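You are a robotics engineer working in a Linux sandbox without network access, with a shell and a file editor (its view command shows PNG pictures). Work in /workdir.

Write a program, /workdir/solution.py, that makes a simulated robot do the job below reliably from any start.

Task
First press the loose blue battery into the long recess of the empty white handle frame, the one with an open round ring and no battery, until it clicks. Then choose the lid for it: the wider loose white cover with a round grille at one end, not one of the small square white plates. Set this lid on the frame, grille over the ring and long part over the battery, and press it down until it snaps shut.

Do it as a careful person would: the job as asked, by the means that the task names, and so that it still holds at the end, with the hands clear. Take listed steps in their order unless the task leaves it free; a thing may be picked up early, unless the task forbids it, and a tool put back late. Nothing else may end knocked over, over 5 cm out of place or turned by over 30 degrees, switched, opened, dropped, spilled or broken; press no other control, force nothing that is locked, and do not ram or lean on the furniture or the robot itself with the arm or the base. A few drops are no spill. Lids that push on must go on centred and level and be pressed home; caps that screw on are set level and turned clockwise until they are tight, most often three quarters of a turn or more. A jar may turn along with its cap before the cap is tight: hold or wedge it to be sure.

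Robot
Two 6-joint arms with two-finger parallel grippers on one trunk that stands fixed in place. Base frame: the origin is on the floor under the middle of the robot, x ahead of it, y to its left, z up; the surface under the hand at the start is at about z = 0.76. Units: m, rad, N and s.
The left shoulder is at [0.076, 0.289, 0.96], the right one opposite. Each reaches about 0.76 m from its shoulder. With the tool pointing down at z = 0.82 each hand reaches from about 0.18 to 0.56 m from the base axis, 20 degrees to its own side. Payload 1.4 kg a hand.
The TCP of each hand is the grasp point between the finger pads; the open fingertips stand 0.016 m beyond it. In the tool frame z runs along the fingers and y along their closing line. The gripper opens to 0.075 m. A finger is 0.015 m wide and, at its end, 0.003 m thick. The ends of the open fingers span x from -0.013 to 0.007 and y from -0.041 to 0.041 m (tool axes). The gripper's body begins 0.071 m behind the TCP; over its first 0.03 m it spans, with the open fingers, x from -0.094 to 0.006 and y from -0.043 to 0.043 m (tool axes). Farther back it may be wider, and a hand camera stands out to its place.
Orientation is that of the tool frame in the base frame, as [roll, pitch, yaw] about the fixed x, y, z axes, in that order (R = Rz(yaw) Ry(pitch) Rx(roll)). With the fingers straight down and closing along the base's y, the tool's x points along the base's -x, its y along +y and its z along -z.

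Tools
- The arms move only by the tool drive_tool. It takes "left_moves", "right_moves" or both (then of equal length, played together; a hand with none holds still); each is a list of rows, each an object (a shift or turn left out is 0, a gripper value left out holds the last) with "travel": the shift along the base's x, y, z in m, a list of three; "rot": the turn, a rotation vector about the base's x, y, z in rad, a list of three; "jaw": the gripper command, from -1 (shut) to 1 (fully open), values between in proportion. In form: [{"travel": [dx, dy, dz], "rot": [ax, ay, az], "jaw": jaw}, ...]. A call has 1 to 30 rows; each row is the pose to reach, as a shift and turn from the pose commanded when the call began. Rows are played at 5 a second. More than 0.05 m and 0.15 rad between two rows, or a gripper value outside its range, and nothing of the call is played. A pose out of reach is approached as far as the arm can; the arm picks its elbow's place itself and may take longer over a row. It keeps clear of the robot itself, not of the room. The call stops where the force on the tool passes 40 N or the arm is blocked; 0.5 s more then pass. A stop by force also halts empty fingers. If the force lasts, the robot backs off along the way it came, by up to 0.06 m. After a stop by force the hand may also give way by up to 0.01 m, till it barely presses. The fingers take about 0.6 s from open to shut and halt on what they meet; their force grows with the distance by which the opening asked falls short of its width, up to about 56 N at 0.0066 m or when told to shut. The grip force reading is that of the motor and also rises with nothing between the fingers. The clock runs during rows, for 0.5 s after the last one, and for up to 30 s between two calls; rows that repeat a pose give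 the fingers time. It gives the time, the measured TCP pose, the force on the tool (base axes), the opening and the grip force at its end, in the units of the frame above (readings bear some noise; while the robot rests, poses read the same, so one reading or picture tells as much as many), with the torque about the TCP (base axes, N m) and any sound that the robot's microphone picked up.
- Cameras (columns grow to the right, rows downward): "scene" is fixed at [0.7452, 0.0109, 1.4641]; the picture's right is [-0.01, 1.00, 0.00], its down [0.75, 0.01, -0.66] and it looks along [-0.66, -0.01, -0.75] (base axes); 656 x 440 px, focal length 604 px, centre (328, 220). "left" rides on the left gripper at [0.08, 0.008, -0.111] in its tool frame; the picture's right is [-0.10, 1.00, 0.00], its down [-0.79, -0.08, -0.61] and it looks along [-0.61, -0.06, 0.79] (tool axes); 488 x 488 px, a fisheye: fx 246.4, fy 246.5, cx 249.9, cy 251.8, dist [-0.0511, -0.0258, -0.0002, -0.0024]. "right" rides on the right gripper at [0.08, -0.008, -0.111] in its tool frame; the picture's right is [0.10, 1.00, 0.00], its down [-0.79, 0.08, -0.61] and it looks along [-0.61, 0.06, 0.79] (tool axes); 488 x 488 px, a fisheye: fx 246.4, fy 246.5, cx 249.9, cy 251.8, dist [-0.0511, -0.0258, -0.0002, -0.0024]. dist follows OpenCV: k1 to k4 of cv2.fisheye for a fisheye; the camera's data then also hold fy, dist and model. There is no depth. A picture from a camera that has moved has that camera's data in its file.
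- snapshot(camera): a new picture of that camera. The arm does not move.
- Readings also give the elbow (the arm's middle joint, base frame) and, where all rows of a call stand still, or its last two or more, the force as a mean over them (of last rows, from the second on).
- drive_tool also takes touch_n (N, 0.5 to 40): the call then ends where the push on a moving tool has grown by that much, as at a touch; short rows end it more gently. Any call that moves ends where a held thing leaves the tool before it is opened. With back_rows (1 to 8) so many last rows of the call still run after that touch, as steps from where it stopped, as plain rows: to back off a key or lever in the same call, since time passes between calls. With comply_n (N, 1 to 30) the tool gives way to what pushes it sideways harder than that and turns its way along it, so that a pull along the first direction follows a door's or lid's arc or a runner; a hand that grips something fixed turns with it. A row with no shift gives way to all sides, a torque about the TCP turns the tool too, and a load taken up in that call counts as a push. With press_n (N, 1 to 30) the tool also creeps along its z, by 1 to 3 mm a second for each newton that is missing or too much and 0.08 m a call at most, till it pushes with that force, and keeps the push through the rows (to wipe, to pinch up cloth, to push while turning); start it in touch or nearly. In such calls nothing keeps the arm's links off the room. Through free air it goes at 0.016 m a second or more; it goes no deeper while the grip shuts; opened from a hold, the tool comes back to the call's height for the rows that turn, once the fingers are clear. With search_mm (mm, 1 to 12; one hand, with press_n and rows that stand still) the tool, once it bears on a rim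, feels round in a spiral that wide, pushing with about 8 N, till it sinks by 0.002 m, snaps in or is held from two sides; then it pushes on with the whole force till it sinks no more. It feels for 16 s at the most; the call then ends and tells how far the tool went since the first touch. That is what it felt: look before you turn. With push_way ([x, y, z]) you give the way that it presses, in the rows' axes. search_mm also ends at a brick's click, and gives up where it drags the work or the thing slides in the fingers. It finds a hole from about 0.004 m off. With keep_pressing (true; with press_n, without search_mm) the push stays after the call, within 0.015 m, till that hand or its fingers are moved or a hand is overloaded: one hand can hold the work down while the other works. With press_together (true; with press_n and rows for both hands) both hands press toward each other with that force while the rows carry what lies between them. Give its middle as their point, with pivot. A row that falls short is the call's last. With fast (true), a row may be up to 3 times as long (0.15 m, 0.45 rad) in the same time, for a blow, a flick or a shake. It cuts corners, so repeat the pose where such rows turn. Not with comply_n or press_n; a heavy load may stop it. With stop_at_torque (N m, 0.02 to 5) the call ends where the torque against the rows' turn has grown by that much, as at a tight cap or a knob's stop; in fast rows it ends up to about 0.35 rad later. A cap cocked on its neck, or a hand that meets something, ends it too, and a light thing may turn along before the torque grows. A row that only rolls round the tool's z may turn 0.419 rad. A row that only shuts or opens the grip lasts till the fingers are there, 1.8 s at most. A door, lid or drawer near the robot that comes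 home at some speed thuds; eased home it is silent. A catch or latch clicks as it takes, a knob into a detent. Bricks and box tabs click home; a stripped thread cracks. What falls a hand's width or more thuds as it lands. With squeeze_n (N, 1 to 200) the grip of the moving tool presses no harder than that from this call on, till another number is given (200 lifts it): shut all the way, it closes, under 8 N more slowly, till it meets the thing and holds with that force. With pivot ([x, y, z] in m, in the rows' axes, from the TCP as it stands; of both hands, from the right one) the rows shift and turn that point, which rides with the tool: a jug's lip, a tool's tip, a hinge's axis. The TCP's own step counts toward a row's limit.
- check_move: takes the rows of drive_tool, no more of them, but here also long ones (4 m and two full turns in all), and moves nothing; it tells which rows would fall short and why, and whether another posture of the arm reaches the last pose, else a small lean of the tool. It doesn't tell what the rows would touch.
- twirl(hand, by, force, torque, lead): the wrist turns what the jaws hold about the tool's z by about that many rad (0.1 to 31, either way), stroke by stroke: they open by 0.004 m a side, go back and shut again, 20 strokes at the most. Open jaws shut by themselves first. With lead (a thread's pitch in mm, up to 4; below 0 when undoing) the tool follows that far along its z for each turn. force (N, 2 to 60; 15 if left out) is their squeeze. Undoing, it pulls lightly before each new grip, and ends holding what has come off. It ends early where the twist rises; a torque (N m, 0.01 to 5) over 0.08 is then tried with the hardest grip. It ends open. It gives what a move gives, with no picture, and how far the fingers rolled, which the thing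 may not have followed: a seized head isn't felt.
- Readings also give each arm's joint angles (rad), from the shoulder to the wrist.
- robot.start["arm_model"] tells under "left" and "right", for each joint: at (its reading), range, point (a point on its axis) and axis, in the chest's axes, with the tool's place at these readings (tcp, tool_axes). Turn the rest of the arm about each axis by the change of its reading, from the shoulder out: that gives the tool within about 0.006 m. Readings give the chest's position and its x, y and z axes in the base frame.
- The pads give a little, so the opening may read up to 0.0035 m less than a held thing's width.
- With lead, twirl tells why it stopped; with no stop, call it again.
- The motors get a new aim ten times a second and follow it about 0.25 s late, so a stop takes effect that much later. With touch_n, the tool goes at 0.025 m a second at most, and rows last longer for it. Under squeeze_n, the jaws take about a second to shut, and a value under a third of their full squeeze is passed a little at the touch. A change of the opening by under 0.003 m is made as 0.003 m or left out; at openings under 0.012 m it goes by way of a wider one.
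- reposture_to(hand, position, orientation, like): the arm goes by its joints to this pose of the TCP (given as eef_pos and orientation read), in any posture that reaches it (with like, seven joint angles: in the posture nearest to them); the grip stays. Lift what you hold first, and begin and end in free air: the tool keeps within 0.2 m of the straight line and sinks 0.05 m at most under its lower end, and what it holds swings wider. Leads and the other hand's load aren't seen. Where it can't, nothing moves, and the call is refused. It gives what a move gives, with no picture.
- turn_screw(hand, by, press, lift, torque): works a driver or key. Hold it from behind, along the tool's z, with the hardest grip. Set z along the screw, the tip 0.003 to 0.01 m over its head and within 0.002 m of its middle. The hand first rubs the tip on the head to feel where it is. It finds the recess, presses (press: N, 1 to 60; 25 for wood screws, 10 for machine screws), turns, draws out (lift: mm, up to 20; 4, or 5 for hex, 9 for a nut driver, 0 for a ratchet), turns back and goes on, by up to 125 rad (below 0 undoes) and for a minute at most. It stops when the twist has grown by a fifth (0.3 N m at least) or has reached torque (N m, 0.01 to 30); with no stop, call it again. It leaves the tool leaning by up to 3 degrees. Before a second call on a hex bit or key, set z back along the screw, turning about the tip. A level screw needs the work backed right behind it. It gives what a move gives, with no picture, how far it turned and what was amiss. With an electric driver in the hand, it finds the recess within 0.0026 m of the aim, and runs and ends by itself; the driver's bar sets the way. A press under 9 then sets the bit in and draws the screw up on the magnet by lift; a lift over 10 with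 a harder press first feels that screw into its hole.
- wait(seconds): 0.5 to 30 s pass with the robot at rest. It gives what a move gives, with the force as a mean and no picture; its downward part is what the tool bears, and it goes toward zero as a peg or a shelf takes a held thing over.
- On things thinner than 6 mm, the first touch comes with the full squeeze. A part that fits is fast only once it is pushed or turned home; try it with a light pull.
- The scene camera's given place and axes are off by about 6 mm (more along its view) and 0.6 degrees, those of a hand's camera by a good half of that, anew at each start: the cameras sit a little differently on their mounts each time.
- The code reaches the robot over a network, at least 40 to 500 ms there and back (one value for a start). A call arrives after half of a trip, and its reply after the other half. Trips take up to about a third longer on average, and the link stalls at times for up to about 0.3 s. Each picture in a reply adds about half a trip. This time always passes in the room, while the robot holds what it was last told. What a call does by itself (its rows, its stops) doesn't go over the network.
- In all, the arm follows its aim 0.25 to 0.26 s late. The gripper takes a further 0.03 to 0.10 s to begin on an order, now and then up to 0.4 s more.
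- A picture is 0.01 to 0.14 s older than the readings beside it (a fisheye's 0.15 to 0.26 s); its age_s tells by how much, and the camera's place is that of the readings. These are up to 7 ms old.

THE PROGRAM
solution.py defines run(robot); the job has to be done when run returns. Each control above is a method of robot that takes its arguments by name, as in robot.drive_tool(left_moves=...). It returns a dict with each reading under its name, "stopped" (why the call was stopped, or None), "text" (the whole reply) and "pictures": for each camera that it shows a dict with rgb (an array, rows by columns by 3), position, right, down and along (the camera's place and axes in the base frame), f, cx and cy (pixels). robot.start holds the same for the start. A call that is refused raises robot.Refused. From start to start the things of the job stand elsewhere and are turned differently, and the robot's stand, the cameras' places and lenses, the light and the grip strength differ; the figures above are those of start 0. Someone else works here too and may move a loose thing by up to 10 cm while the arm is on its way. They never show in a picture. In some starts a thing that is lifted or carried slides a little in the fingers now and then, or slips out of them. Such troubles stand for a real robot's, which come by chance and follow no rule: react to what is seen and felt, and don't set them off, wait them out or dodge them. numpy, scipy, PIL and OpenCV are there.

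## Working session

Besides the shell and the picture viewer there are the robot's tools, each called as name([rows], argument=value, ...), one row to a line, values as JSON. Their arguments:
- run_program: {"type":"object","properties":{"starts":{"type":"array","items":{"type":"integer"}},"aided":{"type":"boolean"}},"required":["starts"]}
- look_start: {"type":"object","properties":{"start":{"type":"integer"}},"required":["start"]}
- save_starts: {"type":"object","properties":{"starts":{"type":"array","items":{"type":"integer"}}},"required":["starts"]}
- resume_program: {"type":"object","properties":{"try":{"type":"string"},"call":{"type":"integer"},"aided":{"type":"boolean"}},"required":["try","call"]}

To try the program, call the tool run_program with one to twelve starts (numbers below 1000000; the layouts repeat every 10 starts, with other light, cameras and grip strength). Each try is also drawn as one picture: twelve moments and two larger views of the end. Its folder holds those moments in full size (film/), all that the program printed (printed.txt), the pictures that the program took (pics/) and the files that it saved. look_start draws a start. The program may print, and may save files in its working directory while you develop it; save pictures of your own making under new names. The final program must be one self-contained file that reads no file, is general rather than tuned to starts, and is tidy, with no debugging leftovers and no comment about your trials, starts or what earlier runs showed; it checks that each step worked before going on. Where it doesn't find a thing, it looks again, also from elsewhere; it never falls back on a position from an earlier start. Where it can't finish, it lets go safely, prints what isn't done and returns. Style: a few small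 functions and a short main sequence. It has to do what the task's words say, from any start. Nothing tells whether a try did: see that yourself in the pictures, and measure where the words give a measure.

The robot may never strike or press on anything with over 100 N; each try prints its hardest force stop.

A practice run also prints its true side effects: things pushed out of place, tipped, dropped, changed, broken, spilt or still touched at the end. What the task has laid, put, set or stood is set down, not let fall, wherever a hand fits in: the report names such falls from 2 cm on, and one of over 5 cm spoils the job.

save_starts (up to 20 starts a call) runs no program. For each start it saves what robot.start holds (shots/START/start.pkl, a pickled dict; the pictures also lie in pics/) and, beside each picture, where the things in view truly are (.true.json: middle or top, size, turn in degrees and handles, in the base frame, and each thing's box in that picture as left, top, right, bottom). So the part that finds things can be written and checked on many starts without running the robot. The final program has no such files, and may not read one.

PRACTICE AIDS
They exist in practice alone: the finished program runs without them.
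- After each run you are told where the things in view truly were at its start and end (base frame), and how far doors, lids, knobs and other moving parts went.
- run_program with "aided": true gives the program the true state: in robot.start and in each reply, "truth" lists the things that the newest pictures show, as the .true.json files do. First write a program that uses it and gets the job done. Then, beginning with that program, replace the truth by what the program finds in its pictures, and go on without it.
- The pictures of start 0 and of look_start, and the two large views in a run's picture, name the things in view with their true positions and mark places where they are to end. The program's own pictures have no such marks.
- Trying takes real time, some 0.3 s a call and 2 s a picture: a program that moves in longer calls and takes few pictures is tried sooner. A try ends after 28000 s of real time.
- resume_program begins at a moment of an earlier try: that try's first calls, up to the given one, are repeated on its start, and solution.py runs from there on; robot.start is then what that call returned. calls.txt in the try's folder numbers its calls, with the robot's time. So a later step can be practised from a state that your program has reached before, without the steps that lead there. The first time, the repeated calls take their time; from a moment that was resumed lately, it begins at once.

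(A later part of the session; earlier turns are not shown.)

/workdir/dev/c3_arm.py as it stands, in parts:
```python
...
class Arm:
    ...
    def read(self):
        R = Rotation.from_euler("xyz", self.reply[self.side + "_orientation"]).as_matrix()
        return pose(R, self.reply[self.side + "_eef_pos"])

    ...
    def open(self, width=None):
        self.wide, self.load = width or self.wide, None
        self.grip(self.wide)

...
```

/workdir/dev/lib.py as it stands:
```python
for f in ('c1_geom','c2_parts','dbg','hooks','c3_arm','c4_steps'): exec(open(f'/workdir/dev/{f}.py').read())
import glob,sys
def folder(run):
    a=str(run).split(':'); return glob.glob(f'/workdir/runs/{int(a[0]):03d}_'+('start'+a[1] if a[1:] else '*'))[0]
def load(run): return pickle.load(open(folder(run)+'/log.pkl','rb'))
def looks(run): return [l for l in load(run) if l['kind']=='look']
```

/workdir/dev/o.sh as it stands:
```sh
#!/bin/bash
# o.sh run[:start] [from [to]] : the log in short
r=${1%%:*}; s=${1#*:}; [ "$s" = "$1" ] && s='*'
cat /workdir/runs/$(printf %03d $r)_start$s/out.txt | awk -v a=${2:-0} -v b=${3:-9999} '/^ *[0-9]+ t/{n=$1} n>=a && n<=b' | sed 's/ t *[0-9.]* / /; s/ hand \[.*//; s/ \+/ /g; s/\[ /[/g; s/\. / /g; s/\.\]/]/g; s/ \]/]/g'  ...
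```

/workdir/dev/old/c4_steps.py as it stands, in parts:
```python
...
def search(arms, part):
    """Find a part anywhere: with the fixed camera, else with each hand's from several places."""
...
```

```bash
cd /workdir; cat > dev/t37.py <<'E'
import glob,re,sys
for d in sorted(glob.glob('runs/0[5-7][0-9]_start*')):
    try: L=open(d+'/out.txt').read().split('\n')
    except: continue
    rows=[l for l in L if re.match(r' *\d+ t',l)]
    for i,l in enumerate(rows):
        m=re.search(r' w(\d+\.\d)',l); 
        if not m or i<2: continue
        w=float(m.group(1)); w0=float(re.search(r' w(\d+\.\d)',rows[i-1]).group(1))
        if 20.5<w<23 and 15<w0<18.5 and 'b[' in l and 'b[' in rows[i-1]:
            f=lambda l: re.sub(' +',' ',re.search(r'b\[.*?z-?\d+',l).group(0)) if 'b[' in l else '-'
            # end state
            j=i+1; F=0; seq=[]
            while j<len(rows) and j<i+22:
                ww=float(re.search(r' w(\d+\.\d)',rows[j]).group(1))
                if ww>25: break
                j+=1
            snap=[k-i for k in range(i,j) if 'snap' in rows[k]]
            print(d[5:],'|',f(rows[i-1]),'|',f(l),'|',f(rows[i+1]),'|',f(rows[j-1]),snap)
E
python3 dev/t37.py
```

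```text
052_start10 | b[-86.5 -0.6 19. ] y0 t5 z8 | b[-86.5 0.4 19. ] y0 t4 z8 | b[-86.5 0.4 19. ] y1 t4 z8 | b[-86.5 0.4 11. ] y1 t3 z2 [8]
052_start13 | b[-86.5 1.4 19. ] y0 t6 z7 | b[-86.5 0.4 19. ] y0 t5 z7 | b[-86.5 0.4 19. ] y0 t5 z7 | b[-86.5 0.4 11. ] y-1 t11 z1 [8]
052_start22 | b[-87.5 0.4 19. ] y-1 t5 z7 | b[-87.5 0.4 19. ] y-1 t5 z7 | b[-86.5 0.4 19. ] y0 t5 z7 | b[-86.5 -0.6 11. ] y-1 t12 z0 [8]
053_start10 | b[-86.5 0.4 19. ] y0 t5 z8 | b[-86.5 0.4 19. ] y1 t3 z9 | b[-86.5 0.4 19. ] y1 t3 z9 | b[-86.5 -0.6 11. ] y1 t7 z1 [8]
053_start11 | b[-87.7 -2.1 20. ] y0 t7 z8 | b[-86.6 -0.2 19. ] y0 t3 z8 | b[-86.6 -0.2 19. ] y0 t3 z8 | b[-86.5 0.8 11. ] y0 t0 z2 [8]
053_start14 | b[-86.5 -0.4 19. ] y-2 t4 z8 | b[-86.5 -1. 19. ] y-2 t4 z8 | b[-87.5 -0.4 19. ] y-3 t4 z8 | b[-86.5 -1. 11. ] y-1 t4 z1 [7]
053_start15 | b[-87.6 0.1 19. ] y-2 t6 z7 | b[-86.7 -1.5 19. ] y-1 t4 z7 | b[-87.7 -1.5 19. ] y-1 t4 z7 | b[-86.6 -0.6 11. ] y-1 t1 z2 [8]
053_start17 | b[-86.5 -0.4 19. ] y0 t4 z8 | b[-86.5 -0.4 19. ] y0 t4 z8 | b[-86.5 -0.4 19. ] y0 t4 z8 | b[-86.5 -0.4 11. ] y1 t6 z1 [8]
053_start22 | b[-87.5 -0. 19. ] y0 t6 z6 | b[-86.5 -0. 18. ] y0 t4 z6 | b[-86.5 -0. 18. ] y0 t4 z6 | b[-86.5 1. 11. ] y1 t3 z2 [8]
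054_start10 | b[-86.5 0.4 19. ] y-1 t4 z8 | b[-86.5 0.4 19. ] y2 t7 z8 | b[-86.5 0.4 19. ] y2 t7 z8 | b[-86.5 0.4 11. ] y1 t11 z1 [9]
054_start11 | b[-86.7 -2.2 20. ] y0 t7 z8 | b[-86.6 -0.2 19. ] y0 t3 z8 | b[-86.6 0.4 18. ] y-1 t2 z8 | b[-86.6 0.4 11. ] y-1 t13 z0 [8]
054_start14 | b[-86.6 -0.2 19. ] y-3 t4 z8 | b[-87.5 -0.7 19. ] y-2 t4 z8 | b[-86.5 -0.8 19. ] y-2 t4 z8 | b[-85.5 0.2 11. ] y-1 t19 z0 [8]
054_start15 | b[-87.5 0.3 19. ] y-1 t6 z7 | b[-87.5 -0.7 19. ] y-1 t6 z7 | b[-87.5 -0.7 19. ] y-1 t6 z7 | b[-85.5 0.6 11. ] y-1 t15 z0 [8]
055_start12 | b[-87.5 0.3 20. ] y-2 t9 z6 | b[-87.5 -0.7 19. ] y-2 t8 z6 | b[-87.5 -0.7 19. ] y-2 t8 z6 | b[-85.5 0.2 11. ] y-2 t9 z1 [8]
055_start16 | b[-86.5 0.8 19. ] y0 t4 z7 | b[-86.5 -0.2 19. ] y0 t4 z8 | b[-86.5 -0.2 19. ] y0 t4 z8 | b[-86.5 -0.2 11. ] y0 t5 z1 [8]
055_start18 | b[-87.5 -1. 19. ] y-1 t7 z7 | b[-86.5 -1. 19. ] y-1 t5 z8 | b[-86.5 -1. 19. ] y-1 t5 z8 | b[-86.5 -0. 11. ] y-1 t14 z0 [8]
055_start19 | b[-86.5 -0.4 19. ] y-1 t6 z7 | b[-86.5 -0.4 19. ] y-1 t5 z7 | b[-86.5 -0.4 19. ] y-1 t6 z7 | b[-86.5 -0.4 11. ] y-2 t13 z0 [11]
055_start19 | b[-86.5 -0.4 19. ] y-1 t6 z7 | b[-86.5 -0.4 19. ] y-1 t5 z7 | b[-86.5 -1.4 19. ] y-1 t5 z7 | b[-86.5 -0.4 11. ] y-2 t13 z0 [8]
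055_start23 | b[-86.5 -0. 19. ] y0 t6 z6 | b[-86.5 -0. 18. ] y0 t6 z6 | b[-86.5 -0. 18. ] y0 t6 z6 | b[-86.5 -0. 11. ] y-1 t3 z2 [7]
055_start27 | b[-86.6 -0.2 19. ] y-1 t5 z7 | b[-86.6 -0.2 19. ] y-1 t5 z7 | b[-87.6 -0.1 19. ] y-1 t5 z7 | b[-85.6 -0.2 11. ] y-1 t8 z1 [7]
059_start18 | b[-86.5 -0. 19. ] y0 t20 z5 | b[-86.5 -0. 19. ] y0 t20 z5 | b[-87.5 -1. 19. ] y0 t20 z5 | b[-86.5 -0. 11. ] y-1 t27 z-1 [8]
059_start19 | b[-86.5 -0.8 19. ] y-2 t6 z7 | b[-86.5 -0.8 19. ] y-2 t6 z7 | b[-86.5 -0.8 19. ] y-2 t6 z7 | b[-86.5 0.2 11. ] y-2 t14 z0 [7]
059_start20 | b[-86.5 -0.2 19. ] y0 t2 z9 | b[-85.5 0.8 19. ] y0 t3 z8 | b[-85.5 0.8 19. ] y0 t3 z8 | b[-86.5 -0.2 11. ] y0 t14 z0 [8]
059_start24 | b[-86.6 -1.2 19. ] y-2 t3 z8 | b[-86.5 -0.8 19. ] y-2 t4 z8 | b[-86.6 -0.2 19. ] y-3 t4 z8 | b[-86.5 -0.8 11. ] y-1 t7 z1 [8]
059_start25 | b[-86.7 -0.3 21. ] y-2 t5 z9 | b[-86.8 -1.3 19. ] y-1 t5 z7 | b[-86.8 -1.3 19. ] y-1 t5 z7 | b[-86.7 -0.3 11. ] y-1 t2 z2 [8]
059_start32 | b[-86.5 -0.8 19. ] y-2 t4 z7 | b[-86.5 -0.8 19. ] y-3 t4 z7 | b[-86.5 -0.8 19. ] y-3 t4 z7 | b[-86.5 0.2 11. ] y-2 t12 z0 [7]
060_start18 | b[-86.5 0.4 19. ] y-1 t7 z6 | b[-86.5 0.4 19. ] y-1 t7 z6 | b[-86.5 0.4 19. ] y-1 t7 z6 | b[-86.5 0.4 11. ] y-2 t10 z1 [8]
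060_start22 | b[-86.5 -0.8 19. ] y-1 t5 z7 | b[-86.5 -0.8 19. ] y-1 t5 z7 | b[-86.5 -0.8 19. ] y-1 t5 z7 | b[-86.5 -0.8 11. ] y-1 t8 z1 [8]
060_start23 | b[-87.5 -0.4 19. ] y-1 t7 z7 | b[-86.5 0.6 19. ] y-1 t7 z6 | b[-86.5 0.6 19. ] y-1 t7 z6 | b[-86.5 -0. 11. ] y0 t8 z1 [8]
060_start31 | b[-87.7 -1.5 20. ] y0 t8 z8 | b[-86.6 0.4 19. ] y0 t4 z8 | b[-86.6 0.4 19. ] y0 t4 z8 | b[-86.6 0.4 11. ] y-1 t7 z1 [8]
060_start36 | b[-86.5 0.4 18. ] y0 t5 z6 | b[-86.5 0.4 18. ] y0 t5 z6 | b[-86.5 0.4 18. ] y0 t5 z6 | b[-86.5 0.4 11. ] y0 t1 z2 [7]
060_start37 | b[-87.6 -0.1 19. ] y-1 t9 z7 | b[-87.6 -0.1 19. ] y-1 t9 z7 | b[-86.6 -0.2 19. ] y-1 t9 z7 | b[-86.5 0.8 11. ] y0 t5 z1 [8]
060_start39 | b[-86.5 -1. 19. ] y-1 t5 z7 | b[-86.5 -1. 19. ] y-1 t4 z7 | b[-87.5 -0.4 19. ] y-1 t4 z7 | b[-86.5 -0.4 11. ] y-2 t12 z0 [9]
060_start4 | b[-86.5 -0.2 19. ] y0 t5 z7 | b[-86.5 -0.2 19. ] y-1 t6 z7 | b[-86.5 0.8 19. ] y-1 t6 z7 | b[-86.5 -0.2 11. ] y-1 t15 z0 [7]
064_start40 | b[-87.5 -1.4 19. ] y-1 t6 z7 | b[-87.5 -0.7 19. ] y-2 t6 z7 | b[-86.5 0.2 19. ] y-2 t6 z7 | b[-85.5 0.2 11. ] y-2 t17 z0 [8]
064_start41 | b[-87.7 -1.5 20. ] y-1 t5 z9 | b[-85.6 0.4 19. ] y0 t4 z8 | b[-85.6 0.4 19. ] y0 t4 z8 | b[-85.6 0.4 11. ] y0 t8 z1 [8]
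064_start43 | b[-87.5 -0. 19. ] y-1 t3 z9 | b[-86.5 -0. 19. ] y0 t5 z8 | b[-86.5 -1. 19. ] y0 t5 z8 | b[-86.5 -0. 11. ] y0 t1 z2 [10]
064_start44 | b[-86.6 0.2 19. ] y2 t8 z6 | b[-86.6 0.2 17. ] y1 t7 z6 | b[-86.6 0.2 17. ] y1 t7 z6 | b[-85.6 0.2 11. ] y1 t1 z2 [7]
064_start45 | b[-86.6 -0.2 19. ] y-1 t5 z7 | b[-86.6 -0.2 19. ] y-2 t6 z7 | b[-86.6 -0.2 19. ] y-1 t5 z7 | b[-86.6 -0.2 11. ] y-2 t17 z0 [8]
064_start46 | b[-86.6 -1.2 19. ] y-3 t5 z7 | b[-86.6 -0.2 19. ] y-4 t5 z7 | b[-86.6 -1.2 19. ] y-4 t5 z7 | b[-86.5 0.2 11. ] y-1 t10 z1 [8]
064_start47 | b[-86.6 -0.2 19. ] y-1 t5 z7 | b[-86.6 -0.2 19. ] y-1 t4 z7 | b[-86.6 -0.2 19. ] y-1 t4 z7 | b[-85.5 0.8 11. ] y-1 t7 z1 [7]
065_start41 | b[-86.6 -0.6 19. ] y-1 t8 z7 | b[-86.6 0.4 19. ] y-2 t7 z7 | b[-86.6 -0.6 19. ] y-1 t7 z7 | b[-86.6 0.4 11. ] y-1 t15 z0 [9]
065_start48 | b[-86.5 -0. 19. ] y-1 t5 z7 | b[-86.5 -0. 19. ] y-1 t5 z7 | b[-86.5 -0.4 19. ] y-2 t5 z7 | b[-86.5 0.6 11. ] y-2 t12 z0 [8]
065_start49 | b[-87.5 -0. 19. ] y-1 t6 z6 | b[-87.5 -0. 19. ] y-1 t6 z6 | b[-87.5 -0. 19. ] y-1 t6 z6 | b[-86.5 1. 11. ] y-1 t4 z2 [7]
065_start50 | b[-86.5 -0.8 19. ] y-2 t4 z7 | b[-86.5 -0.8 19. ] y-2 t4 z7 | b[-86.5 -0.8 19. ] y-2 t4 z7 | b[-86.5 0.2 11. ] y-1 t7 z1 [9]
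065_start51 | b[-86.7 -2.2 19. ] y-1 t10 z7 | b[-86.6 -0.2 19. ] y-4 t8 z8 | b[-86.6 -0.2 19. ] y-3 t8 z8 | b[-86.6 -0.2 11. ] y-2 t20 z0 [9]
067_start42 | b[-86.5 -1.4 20. ] y-3 t23 z5 | b[-86.5 0.6 19. ] y-3 t22 z5 | b[-86.5 0.6 19. ] y-3 t22 z5 | b[-86.5 -0.4 11. ] y-1 t18 z0 [9]
067_start48 | b[-87.5 0.4 19. ] y-1 t4 z7 | b[-87.5 0.4 19. ] y-1 t4 z7 | b[-86.5 -0.6 19. ] y-1 t4 z7 | b[-86.5 -0.6 11. ] y-1 t7 z1 [7]
067_start53 | b[-86.5 -0. 19. ] y-1 t12 z7 | b[-86.5 -0. 19. ] y-1 t10 z7 | b[-86.5 -0. 19. ] y-1 t10 z7 | b[-86.5 -0. 11. ] y0 t6 z1 [9]
067_start54 | b[-86.5 0.4 19. ] y-2 t4 z7 | b[-86.5 0.4 19. ] y-2 t4 z7 | b[-86.5 -0.6 19. ] y-2 t4 z7 | b[-86.5 0.4 11. ] y-1 t3 z2 [7]
067_start55 | b[-87.5 -0. 19. ] y-1 t7 z7 | b[-86.5 -0. 19. ] y-1 t2 z9 | b[-86.5 -0. 19. ] y-1 t5 z8 | b[-86.5 -0. 11. ] y-1 t13 z0 [9]
068_start56 | b[-86.5 0.4 19. ] y-1 t6 z7 | b[-86.5 0.8 19. ] y0 t6 z6 | b[-86.5 0.4 19. ] y-1 t6 z6 | b[-86.5 -0.2 11. ] y0 t8 z1 [7]
068_start57 | b[-86.6 -1.2 22. ] y-1 t7 z10 | b[-86.5 -0.8 18. ] y0 t7 z6 | b[-86.5 -0.8 18. ] y0 t7 z5 | b[-85.5 -0.8 11. ] y-1 t19 z0 [8]
068_start58 | b[-86.5 -1. 21. ] y-2 t7 z9 | b[-86.5 -0.6 19. ] y-1 t7 z7 | b[-86.5 -0.6 19. ] y-1 t7 z7 | b[-86.5 -0.6 11. ] y-1 t17 z0 [8]
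068_start59 | b[-87.5 -0.7 19. ] y-1 t7 z6 | b[-87.6 -1.1 19. ] y-2 t7 z6 | b[-87.6 -0.1 19. ] y-2 t7 z6 | b[-86.5 0.8 11. ] y-2 t17 z0 [8]
068_start60 | b[-86.5 0.4 21. ] y0 t5 z10 | b[-86.5 0.4 19. ] y0 t10 z4 | b[-86.5 0.4 19. ] y0 t10 z4 | b[-86.5 0.4 18. ] y0 t17 z1 []
068_start60 | b[-85.6 0.2 22. ] y1 t4 z12 | b[-86.5 -0.8 19. ] y0 t11 z3 | b[-86.6 0.2 19. ] y0 t11 z3 | b[-85.6 -1.2 27. ] y-1 t20 z13 []
068_start60 | b[-85.5 0.8 21. ] y-2 t21 z6 | b[-86.5 0.8 19. ] y2 t26 z2 | b[-86.6 -0.2 19. ] y2 t30 z1 | b[-86.6 -0.2 19. ] y2 t30 z1 []
068_start60 | b[-86.6 -0.2 19. ] y2 t37 z2 | b[-86.5 -0.8 19. ] y4 t36 z1 | b[-86.6 -0.2 19. ] y5 t48 z1 | b[-86.6 -0.2 19. ] y5 t48 z1 []
068_start60 | b[-86.5 0.2 17. ] y2 t46 z2 | b[-86.5 0.2 17. ] y2 t46 z2 | b[-86.5 0.2 17. ] y2 t46 z2 | b[-85.5 0.2 11. ] y-2 t56 z-1 [7]
070_start61 | b[-86.6 -0.6 20. ] y-1 t4 z9 | b[-86.5 0.8 18. ] y-1 t3 z8 | b[-86.5 0.8 18. ] y-1 t3 z8 | b[-85.6 -0.2 11. ] y-2 t7 z1 [10]
070_start62 | b[-86.5 -0.4 19. ] y0 t7 z6 | b[-87.5 -0.4 19. ] y0 t6 z7 | b[-87.5 -0.4 19. ] y0 t6 z7 | b[-86.5 -0.4 11. ] y-1 t15 z0 [8]
070_start63 | b[-86.5 -0. 19. ] y1 t23 z5 | b[-86.5 -0. 19. ] y1 t23 z5 | b[-86.5 -0. 19. ] y2 t23 z5 | b[-86.5 -0. 11. ] y0 t26 z-1 [8]
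070_start64 | b[-86.5 -0.6 19. ] y-1 t4 z7 | b[-86.5 -0.6 19. ] y-1 t4 z8 | b[-86.5 -0.6 19. ] y-1 t4 z8 | b[-86.5 -0.6 11. ] y-1 t13 z0 [8]
072_start65 | b[-86.5 -1.4 22. ] y-1 t4 z10 | b[-86.5 -0.4 19. ] y-2 t10 z4 | b[-86.5 -0.4 19. ] y-2 t12 z3 | b[-86.5 -0.4 18. ] y-1 t18 z0 []
072_start65 | b[-86. -1.2 22. ] y-3 t11 z9 | b[-85.9 -0.2 18. ] y-3 t11 z3 | b[-85.9 -0.2 18. ] y-3 t11 z3 | b[-86.7 -0.3 18. ] y-3 t33 z0 []
072_start65 | b[-85.6 0.2 18. ] y-5 t34 z-1 | b[-86.6 0.2 18. ] y-5 t35 z-1 | b[-85.6 0.2 18. ] y-5 t30 z-1 | b[-85.6 0.2 18. ] y-5 t30 z-1 []
072_start65 | b[-85.5 -2. 22. ] y0 t33 z7 | b[-86.5 -1. 19. ] y-6 t33 z1 | b[-86.5 0.6 19. ] y-7 t35 z1 | b[-86.5 -0.6 18. ] y-7 t36 z0 []
072_start65 | b[-86.5 0. 18. ] y-7 t37 z0 | b[-86.5 -0.6 18. ] y-7 t36 z0 | b[-86.5 -0.6 18. ] y-7 t36 z0 | b[-86.5 -0.6 18. ] y-7 t36 z0 []
072_start65 | b[-82.5 -0.1 21. ] y-3 t42 z5 | b[-82.6 0.9 18. ] y-10 t47 z-2 | b[-82.5 -0.1 18. ] y-12 t46 z-1 | b[-82.5 -0.1 18. ] y-12 t46 z-1 []
072_start66 | b[-86.5 -0.6 19. ] y0 t4 z7 | b[-86.5 0.4 19. ] y0 t7 z7 | b[-86.5 -0.6 19. ] y0 t7 z7 | b[-86.5 0.4 11. ] y0 t12 z0 [8]
072_start67 | b[-86.5 -2.4 22. ] y1 t7 z10 | b[-86.5 -0.4 18. ] y0 t11 z3 | b[-86.5 0.6 18. ] y0 t11 z3 | b[-86.5 -0.4 18. ] y0 t16 z1 []
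072_start67 | b[-82.5 -0.5 21. ] y-2 t6 z9 | b[-81.5 -1.5 18. ] y-3 t13 z2 | b[-80.5 -2.5 18. ] y-4 t14 z1 | b[-80.5 -2.5 18. ] y-4 t14 z1 []
072_start67 | b[-87.5 -0. 21. ] y5 t29 z4 | b[-86.5 0.6 18. ] y2 t28 z3 | b[-86.5 0.6 18. ] y2 t28 z3 | b[-86.5 -0.4 11. ] y-1 t28 z-1 [7]
072_start68 | b[-86.5 -1. 19. ] y-2 t4 z7 | b[-86.5 -1.6 19. ] y-1 t4 z8 | b[-86.5 -0. 19. ] y-2 t4 z8 | b[-86.5 1. 11. ] y-1 t2 z2 [8]
072_start69 | b[-87.5 -0. 19. ] y-1 t6 z7 | b[-87.5 -0. 19. ] y-1 t6 z7 | b[-87.5 -0. 19. ] y-1 t6 z7 | b[-86.5 0.4 11. ] y-1 t18 z0 [7]
072_start70 | b[-87.5 -0.6 20. ] y0 t8 z8 | b[-86.5 0.4 19. ] y1 t4 z8 | b[-86.5 0.4 19. ] y1 t4 z8 | b[-86.5 -0.6 11. ] y0 t12 z0 [8]
072_start71 | b[-87.6 -0.1 19. ] y-1 t5 z7 | b[-87.6 -0.1 19. ] y-1 t5 z7 | b[-86.6 -0.6 19. ] y-2 t5 z7 | b[-86.6 -0.2 11. ] y-1 t6 z1 [8]
072_start72 | b[-87.7 -1.5 19. ] y-2 t7 z6 | b[-87.6 -0.5 19. ] y-2 t7 z6 | b[-87.6 -0.5 19. ] y-2 t7 z6 | b[-86.6 -0.6 11. ] y-2 t13 z0 [8]
072_start73 | b[-87.5 -0. 19. ] y0 t5 z7 | b[-87.5 -0. 19. ] y0 t5 z7 | b[-87.5 -0. 19. ] y0 t5 z7 | b[-85.5 -0. 11. ] y0 t3 z2 [8]
072_start74 | b[-86.5 -0.6 19. ] y-1 t5 z8 | b[-86.5 -0.6 19. ] y-1 t3 z8 | b[-85.5 -0.6 19. ] y-1 t3 z8 | b[-86.5 0.4 11. ] y-1 t9 z1 [8]
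072_start75 | b[-86.5 0.2 20. ] y-1 t8 z6 | b[-86.5 0.2 19. ] y-1 t6 z6 | b[-86.5 -0.8 19. ] y-1 t6 z6 | b[-86.5 0.2 11. ] y-2 t11 z1 [7]
072_start76 | b[-86.5 -0.6 19. ] y0 t5 z8 | b[-86.5 -0.6 18. ] y0 t3 z7 | b[-86.5 -0.6 18. ] y0 t3 z7 | b[-86.5 0.4 11. ] y-1 t4 z2 [8]
```

```bash
cd /workdir; B=1 W=150 bash dev/o.sh 72:67 44 175 | grep -v "^ find\|^ see" | cut -c1-130 | head -150
```

```text
 44 l p[318 81 888] off[-2 1 -2] F[-3 3 0] w75.0 F[341 -40] -102 
 46 l p[270 362 946] off[-0 2 -4] F[-3 -2 -3] w75.0 F[341 -40] -102 
 47 l p[318 82 889] off[-2 2 -1] F[-3 4 -0] w75.0 F[341 -40] -102 
 49 l p[268 361 945] off[-2 1 -5] F[-2 -1 -2] w75.0 F[341 -40] -102 
 50 l p[319 82 890] off[-1 2 -0] F[-3 3 -0] w75.0 F[341 -40] -102 
 52 l p[268 361 944] off[-2 1 -6] F[-0 0 -1] w75.0 F[341 -40] -102 
 plan right cost -20 [-72.4 -0.0 19.7 mm | 18.8 -0.0 179.0 deg]
 54 r p[269 -368 945] off[-3 -1 -3] F[2 0 -1] w60.1 F[341 -40] -102 
 55 r p[358 20 847] off[0 -1 2] F[-4 -4 -1] w60.1 F[341 -40] -102 
 57 r p[357 14 807] off[1 2 6] F[-1 -1 2] w60.1 F[341 -40] -102 
 59 r p[362 12 781] off[2 2 7] F[0 0 2] w60.1 F[341 -40] -102 
 61 r p[361 12 778] off[1 2 5] F[-1 -1 2] w33.3 F[339 -40] -102 
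 62 r p[374 -1 790] off[-2 1 -5] F[2 3 -2] w33.3 F[296 12] -178 
 63 r p[373 -1 788] off[-2 0 -2] F[1 2 -2] w33.3 F[295 12] -178 
 64 r p[376 -2 780] off[1 3 10] F[-0 0 4] w33.3 F[298 11] -178 
 65 r p[375 -10 780] off[-0 -4 11] F[-0 -0 5] w60.1 F[298 11] -178 
 66 r p[363 -11 821] off[-2 -3 -8] F[0 -0 -2] w60.3 F[298 11] -178 
 67 r p[267 -360 947] off[-3 0 -3] F[-4 0 -3] w60.3 F[298 11] -178 
 69 l p[317 82 890] off[-3 2 0] F[-2 2 -1] w75.0 F[298 11] -178 
 71 l p[268 362 947] off[-2 2 -3] F[-2 -1 -2] w75.0 F[298 11] -178 
 73 l p[319 83 890] off[-1 3 0] F[-2 1 1] w75.0 F[298 11] -178 
 75 l p[268 362 946] off[-3 2 -4] F[-2 -2 -3] w75.0 F[298 11] -178 
 76 l p[318 83 890] off[-2 3 -0] F[-2 3 -0] w75.0 F[298 11] -178 
 78 l p[267 363 944] off[-3 3 -6] F[0 -2 -2] w75.0 F[298 11] -178 
 plan left cost -25 [0.0 -0.0 12.5 mm | 0.0 0.0 180.0 deg]
 80 l p[267 363 945] off[-3 3 -5] F[1 -0 -0] w40.0 F[298 11] -178 
 81 l p[341 116 846] off[0 4 -1] F[-2 2 1] w40.0 F[298 11] -178 
 83 l p[343 112 805] off[2 2 0] F[0 1 1] w40.0 F[298 11] -178 
 85 l p[345 111 785] off[1 0 8] F[-3 1 7] w40.0 F[298 11] -178 
 87 l p[345 114 782] off[1 3 8] F[-3 3 7] w16.9 F[298 11] -178 
 88 l p[345 115 808] off[-3 3 -10] F[-0 1 -3] w16.9 F[298 11] -178 
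 89 l p[421 12 812] off[1 4 -0] F[-6 5 0] w16.9 F[298 11] -178 
 rel [-116.2 -8.6 35.2 mm | 0.6 -5.3 0.6 deg]
 91 l p[385 6 798] off[-0 4 -9] F[5 -3 -2] w16.9 F[298 11] -179 b[-80.6 -5.5 28] y2 t6 z17
 rel [-81.0 -4.7 28.2 mm | -1.0 -3.3 1.5 deg]
 93 l p[385 3 794] off[1 0 -1] F[-4 3 1] w16.9 F[298 11] -179 b[-81.5 -0.5 24] y0 t7 z12
 rel [-81.8 -0.4 24.6 mm | -0.6 -4.3 -0.1 deg]
 95 l p[385 3 791] off[1 -2 6] F[4 -3 3] w16.9 F[298 11] -179 b[-80.5 -1.5 21] y0 t7 z9
 rel [-81.5 -1.1 19.9 mm | -0.2 -6.0 -0.0 deg]
 97 l p[390 4 790] off[-6 -1 4] F[-4 2 2] w16.9 F[298 11] -179 b[-84.5 -1.4 21] y0 t7 z9
 rel [-85.1 -0.5 21.4 mm | -0.4 -4.7 -0.1 deg]
 99 l p[392 4 791] off[-4 -0 5] F[-5 3 2] w16.9 F[298 11] -179 b[-86.5 -1.4 21] y0 t8 z8
 rel [-86.9 -0.9 21.0 mm | -0.6 -5.6 0.0 deg]
101 l p[392 4 792] off[-5 -0 -2] F[3 -4 1] w16.9 F[298 11] -179 b[-86.5 -1.4 21] y0 t7 z8
 rel [-87.0 -1.0 21.1 mm | -0.4 -5.3 0.2 deg]
103 l p[391 3 792] off[-3 1 1] F[4 -3 2] w16.9 F[298 11] -179 b[-86.5 -2.4 22] y1 t7 z10
 rel [-87.0 -1.5 21.7 mm | 0.6 -3.7 0.8 deg]
105 l p[391 3 792] off[-3 2 1] F[2 0 -0] w21.9 F[298 11] -179 b[-86.5 -0.4 18] y0 t11 z3
106 l p[391 5 807] off[-2 3 -11] F[1 -1 -1] w21.9 F[298 12] -179 b[-86.5 0.6 18] y0 t11 z3
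107 l p[393 4 810] off[-0 2 -8] F[4 -3 -1] w9.9 F[298 12] -179 b[-86.5 0.6 18] y0 t11 z3
108 l p[391 3 806] off[-0 3 1] F[-4 3 0] w9.9 F[298 12] -179 b[-86.5 0.6 18] y0 t11 z3
110 l p[393 3 804] off[1 1 2] F[4 -3 2] w9.9 F[298 11] -179 b[-86.5 -0.4 18] y0 t13 z1
112 l p[393 3 803] off[2 -2 13] F[-0 0 6] w9.9 F[298 11] -179 b[-86.5 -0.4 18] y0 t13 z1
113 l p[393 3 803] off[2 -2 19] F[1 -0 8] w10.0 F[298 11] -179 b[-86.5 -0.4 18] y0 t13 z1
114 l p[393 2 803] off[2 -2 25] F[1 0 11] w10.0 F[298 11] -179 b[-86.5 -0.4 18] y0 t13 z1
115 l p[393 2 802] off[2 -2 30] F[0 -0 12] w10.0 F[298 11] -179 b[-86.5 -0.4 18] y0 t13 z1
116 l p[393 2 802] off[1 -3 36] F[2 -1 14] w10.0 F[298 11] -179 b[-86.5 -0.4 18] y0 t14 z1
117 l p[392 2 801] off[1 -3 41] F[1 -1 16] w10.0 F[298 11] -179 b[-86.5 -0.4 18] y0 t14 z1
118 l p[392 1 801] off[1 -3 47] F[1 0 18] w10.0 F[298 11] -179 b[-86.5 -0.4 18] y0 t14 z1
119 l p[392 2 800] off[1 -3 53] F[-2 1 20] w10.2 F[298 11] -179 b[-86.5 -0.4 18] y0 t14 z1
120 l p[393 2 800] off[1 -3 58] F[-1 2 22] w10.2 F[298 11] -179 b[-86.5 -0.4 18] y0 t15 z1
121 l p[392 2 799] off[1 -3 64] F[-5 6 24] w10.3 F[298 11] -179 b[-86.5 -0.4 18] y0 t15 z1
122 l p[392 2 799] off[1 -3 69] F[-5 5 26] w10.3 F[298 11] -179 b[-86.5 -0.4 18] y0 t15 z1
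123 l p[393 1 798] off[1 -3 77] F[-4 6 27] w10.3 F[298 11] -179 b[-86.5 -0.4 17] y0 t16 z1
124 l p[390 6 827] off[-3 4 -11] F[1 -0 -2] w9.9 F[298 11] -179 b[-86.5 -0.4 18] y0 t16 z1
Trouble: the battery didn't click.
125 l p[390 6 827] off[-3 4 -11] F[2 -2 -2] w9.9 F[298 11] -179 b[-86.5 -0.4 18] y0 t16 z1
126 l p[389 9 868] off[-2 3 -9] F[-1 -0 -3] w9.9 F[298 11] -179 b[-86.5 -0.4 18] y0 t16 z1
127 l p[272 359 945] off[2 -1 -5] F[2 -1 0] w9.9 F[298 11] -179 b[-86.5 -0.4 18] y0 t16 z1
129 l p[320 83 888] off[-0 3 -2] F[1 -0 1] w9.9 F[298 11] -179 b[-86.5 -0.4 18] y0 t16 z1
131 l p[268 362 947] off[-2 2 -3] F[-2 -2 -2] w9.9 F[298 11] -179 b[-86.5 -0.4 18] y0 t16 z1
132 l p[317 83 888] off[-3 3 -2] F[-2 3 -1] w9.9 F[298 11] -179 b[-86.5 -0.4 18] y0 t16 z1
134 l p[268 359 947] off[-2 -1 -3] F[-2 -1 -1] w9.9 F[298 11] -179 b[-86.5 -0.4 18] y0 t16 z1
135 l p[318 83 889] off[-2 3 -1] F[-2 3 -0] w9.9 F[298 11] -179 b[-86.5 -0.4 18] y0 t16 z1
137 l p[269 362 944] off[-1 2 -6] F[1 0 -1] w9.9 F[298 11] -179 b[-86.5 -0.4 18] y0 t16 z1
 plan left cost -22 [1.7 -0.0 12.4 mm | 12.6 -0.0 179.6 deg]
139 l p[268 362 944] off[-2 2 -6] F[-0 -1 0] w21.9 F[298 11] -179 b[-86.5 -0.4 18] y0 t16 z1
140 l p[397 -1 848] off[-1 1 1] F[-4 4 0] w21.9 F[298 11] -179 b[-86.5 -0.4 18] y0 t16 z1
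142 l p[387 2 807] off[2 -1 4] F[1 0 2] w21.9 F[298 11] -179 b[-86.5 -0.4 18] y0 t16 z1
144 l p[389 3 788] off[2 -2 13] F[-2 2 6] w21.9 F[298 12] -179 b[-86.5 0.6 18] y0 t16 z1
146 l p[389 3 791] off[2 -1 13] F[-1 2 7] w16.9 F[298 12] -179 b[-86.5 -0.4 18] y0 t16 z1
147 l p[387 5 815] off[-4 4 -12] F[1 -1 -2] w16.9 F[296 14] -179 b[-86.5 -0.4 40] y0 t16 z23
148 l p[417 5 826] off[-0 0 -1] F[-7 4 -0] w16.9 F[324 8] -176 b[-87.6 0.5 52] y0 t19 z33
Trouble: what the left hand sees doesn't fit its readings.
150 l p[331 110 826] off[-2 0 -5] F[-1 0 -0] w0.0 ['stopped in row 11 (left hand): the held thing left the too F[244 122] 179 b[-8
152 l p[331 110 826] off[-0 -0 0] F[-0 0 0] w22.1 F[244 122] 179 b[-85.5 -0.6 18] y-1 t12 z2
153 l p[318 111 870] off[-0 2 -4] F[0 1 -2] w22.1 F[244 122] 179 b[-85.5 -0.6 18] y-1 t12 z2
154 l p[270 361 947] off[0 1 -3] F[-2 -2 0] w22.1 F[244 122] 179 b[-85.5 -0.6 18] y-1 t12 z2
156 l p[320 79 891] off[-0 -1 1] F[-0 0 -1] w22.1 F[244 122] 179 b[-85.5 -0.6 18] y-1 t12 z2
158 l p[268 359 947] off[-2 -1 -3] F[-0 -1 -2] w22.1 F[244 122] 179 b[-85.5 -0.6 18] y-1 t12 z2
159 l p[319 83 890] off[-1 3 0] F[-3 4 -1] w22.1 F[244 122] 179 b[-85.5 -0.6 18] y-1 t12 z2
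161 l p[268 359 949] off[-2 -1 -1] F[-2 -1 -1] w22.1 F[244 122] 179 b[-85.5 -0.6 18] y-1 t12 z2
162 l p[320 82 892] off[-0 2 2] F[-2 4 -0] w22.1 F[244 122] 179 b[-85.5 -0.6 18] y-1 t12 z2
164 l p[267 359 947] off[-3 -1 -3] F[1 -0 -2] w22.1 F[244 122] 179 b[-85.5 -0.6 18] y-1 t12 z2
 plan left cost -25 [-75.0 -0.0 20.0 mm | 0.0 0.0 180.0 deg]
166 l p[268 359 948] off[-2 -1 -2] F[1 -1 -2] w60.0 F[244 122] 179 b[-85.5 -0.6 18] y-1 t12 z2
167 l p[316 113 846] off[-3 2 1] F[-3 2 -1] w60.0 F[244 122] 179 b[-85.5 -0.6 18] y-1 t12 z2
169 l p[322 111 808] off[-1 -0 2] F[-4 2 0] w60.0 F[244 122] 179 b[-85.5 -0.6 18] y-1 t12 z2
171 l p[320 114 779] off[-0 -2 3] F[-2 1 2] w60.0 F[244 122] 179 b[-85.5 -0.6 18] y-1 t12 z2
173 l p[319 114 778] off[-1 -2 2] F[-0 0 0] w33.1 F[244 124] 179 b[-86.5 -0.6 18] y-1 t12 z2
174 l p[378 -1 797] off[2 0 3] F[-1 2 -0] w33.1 F[304 10] 180 b[-86.5 -1 35] y-1 t12 z19
175 l p[378 -1 795] off[2 -0 4] F[-2 3 1] w33.1 F[304 10] 180 b[-86.5 -1 32] y-1 t12 z17
```

```bash
cd /workdir; cat dev/t19.py; ls runs/072_start65 runs/072_start65/pics | head -60
```

```text
exec(open('/workdir/dev/lib.py').read())
ims=[]
for a in sys.argv[1:]:
    run,i=a.split('/'); l=looks(run)[int(i)]; v=logged_view(l); im=draw(v,[(PARTS[n],v.T@T) for n,T,s in l['fits'][-3:]],k=1.5)[:480,130:610].copy()
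    cv2.putText(im,a+' '+' '.join('%s %.2f'%(n[0],s) for n,T,s in l['fits']),(5,20),0,0.6,(255,255,255)); ims.append(im)
montage(ims,4,'pics/m0.png')
runs/072_start65:
calls.txt
film
film.png
log.pkl
out.txt
pics
printed.txt
solution.py
states.pkl

runs/072_start65/pics:
000_left.json
000_left.png
000_right.json
000_right.png
000_scene.json
000_scene.png
002_left.json
002_left.png
005_right.json
005_right.png
006_scene.json
006_scene.png
008_left.json
008_left.png
012_right.json
012_right.png
015_scene.json
015_scene.png
016_scene.json
016_scene.png
021_left.json
021_left.png
024_left.json
024_left.png
026_left.json
026_left.png
039_scene.json
039_scene.png
040_scene.json
040_scene.png
045_left.json
045_left.png
047_left.json
047_left.png
050_left.json
050_left.png
055_left.json
055_left.png
058_left.json
058_left.png
060_left.json
060_left.png
063_left.json
063_left.png
065_left.json
065_left.png
068_left.json
068_left.png
```

```bash
cd /workdir; python3 - <<'E'
import cv2, numpy as np
fs=['024_left','055_left','058_left','060_left','063_left','065_left']
ims=[]
for f in fs:
    im=cv2.imread(f'runs/072_start65/pics/{f}.png')
    c=im[60:400,130:390]
    c=cv2.resize(c,None,fx=2,fy=2,interpolation=cv2.INTER_CUBIC); cv2.putText(c,f,(5,20),0,0.7,(0,0,255),2); ims.append(c)
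cv2.imwrite('pics/w0.png',np.vstack([np.hstack(ims[:3]),np.hstack(ims[3:])]))
E
```

```text
(no output)
```

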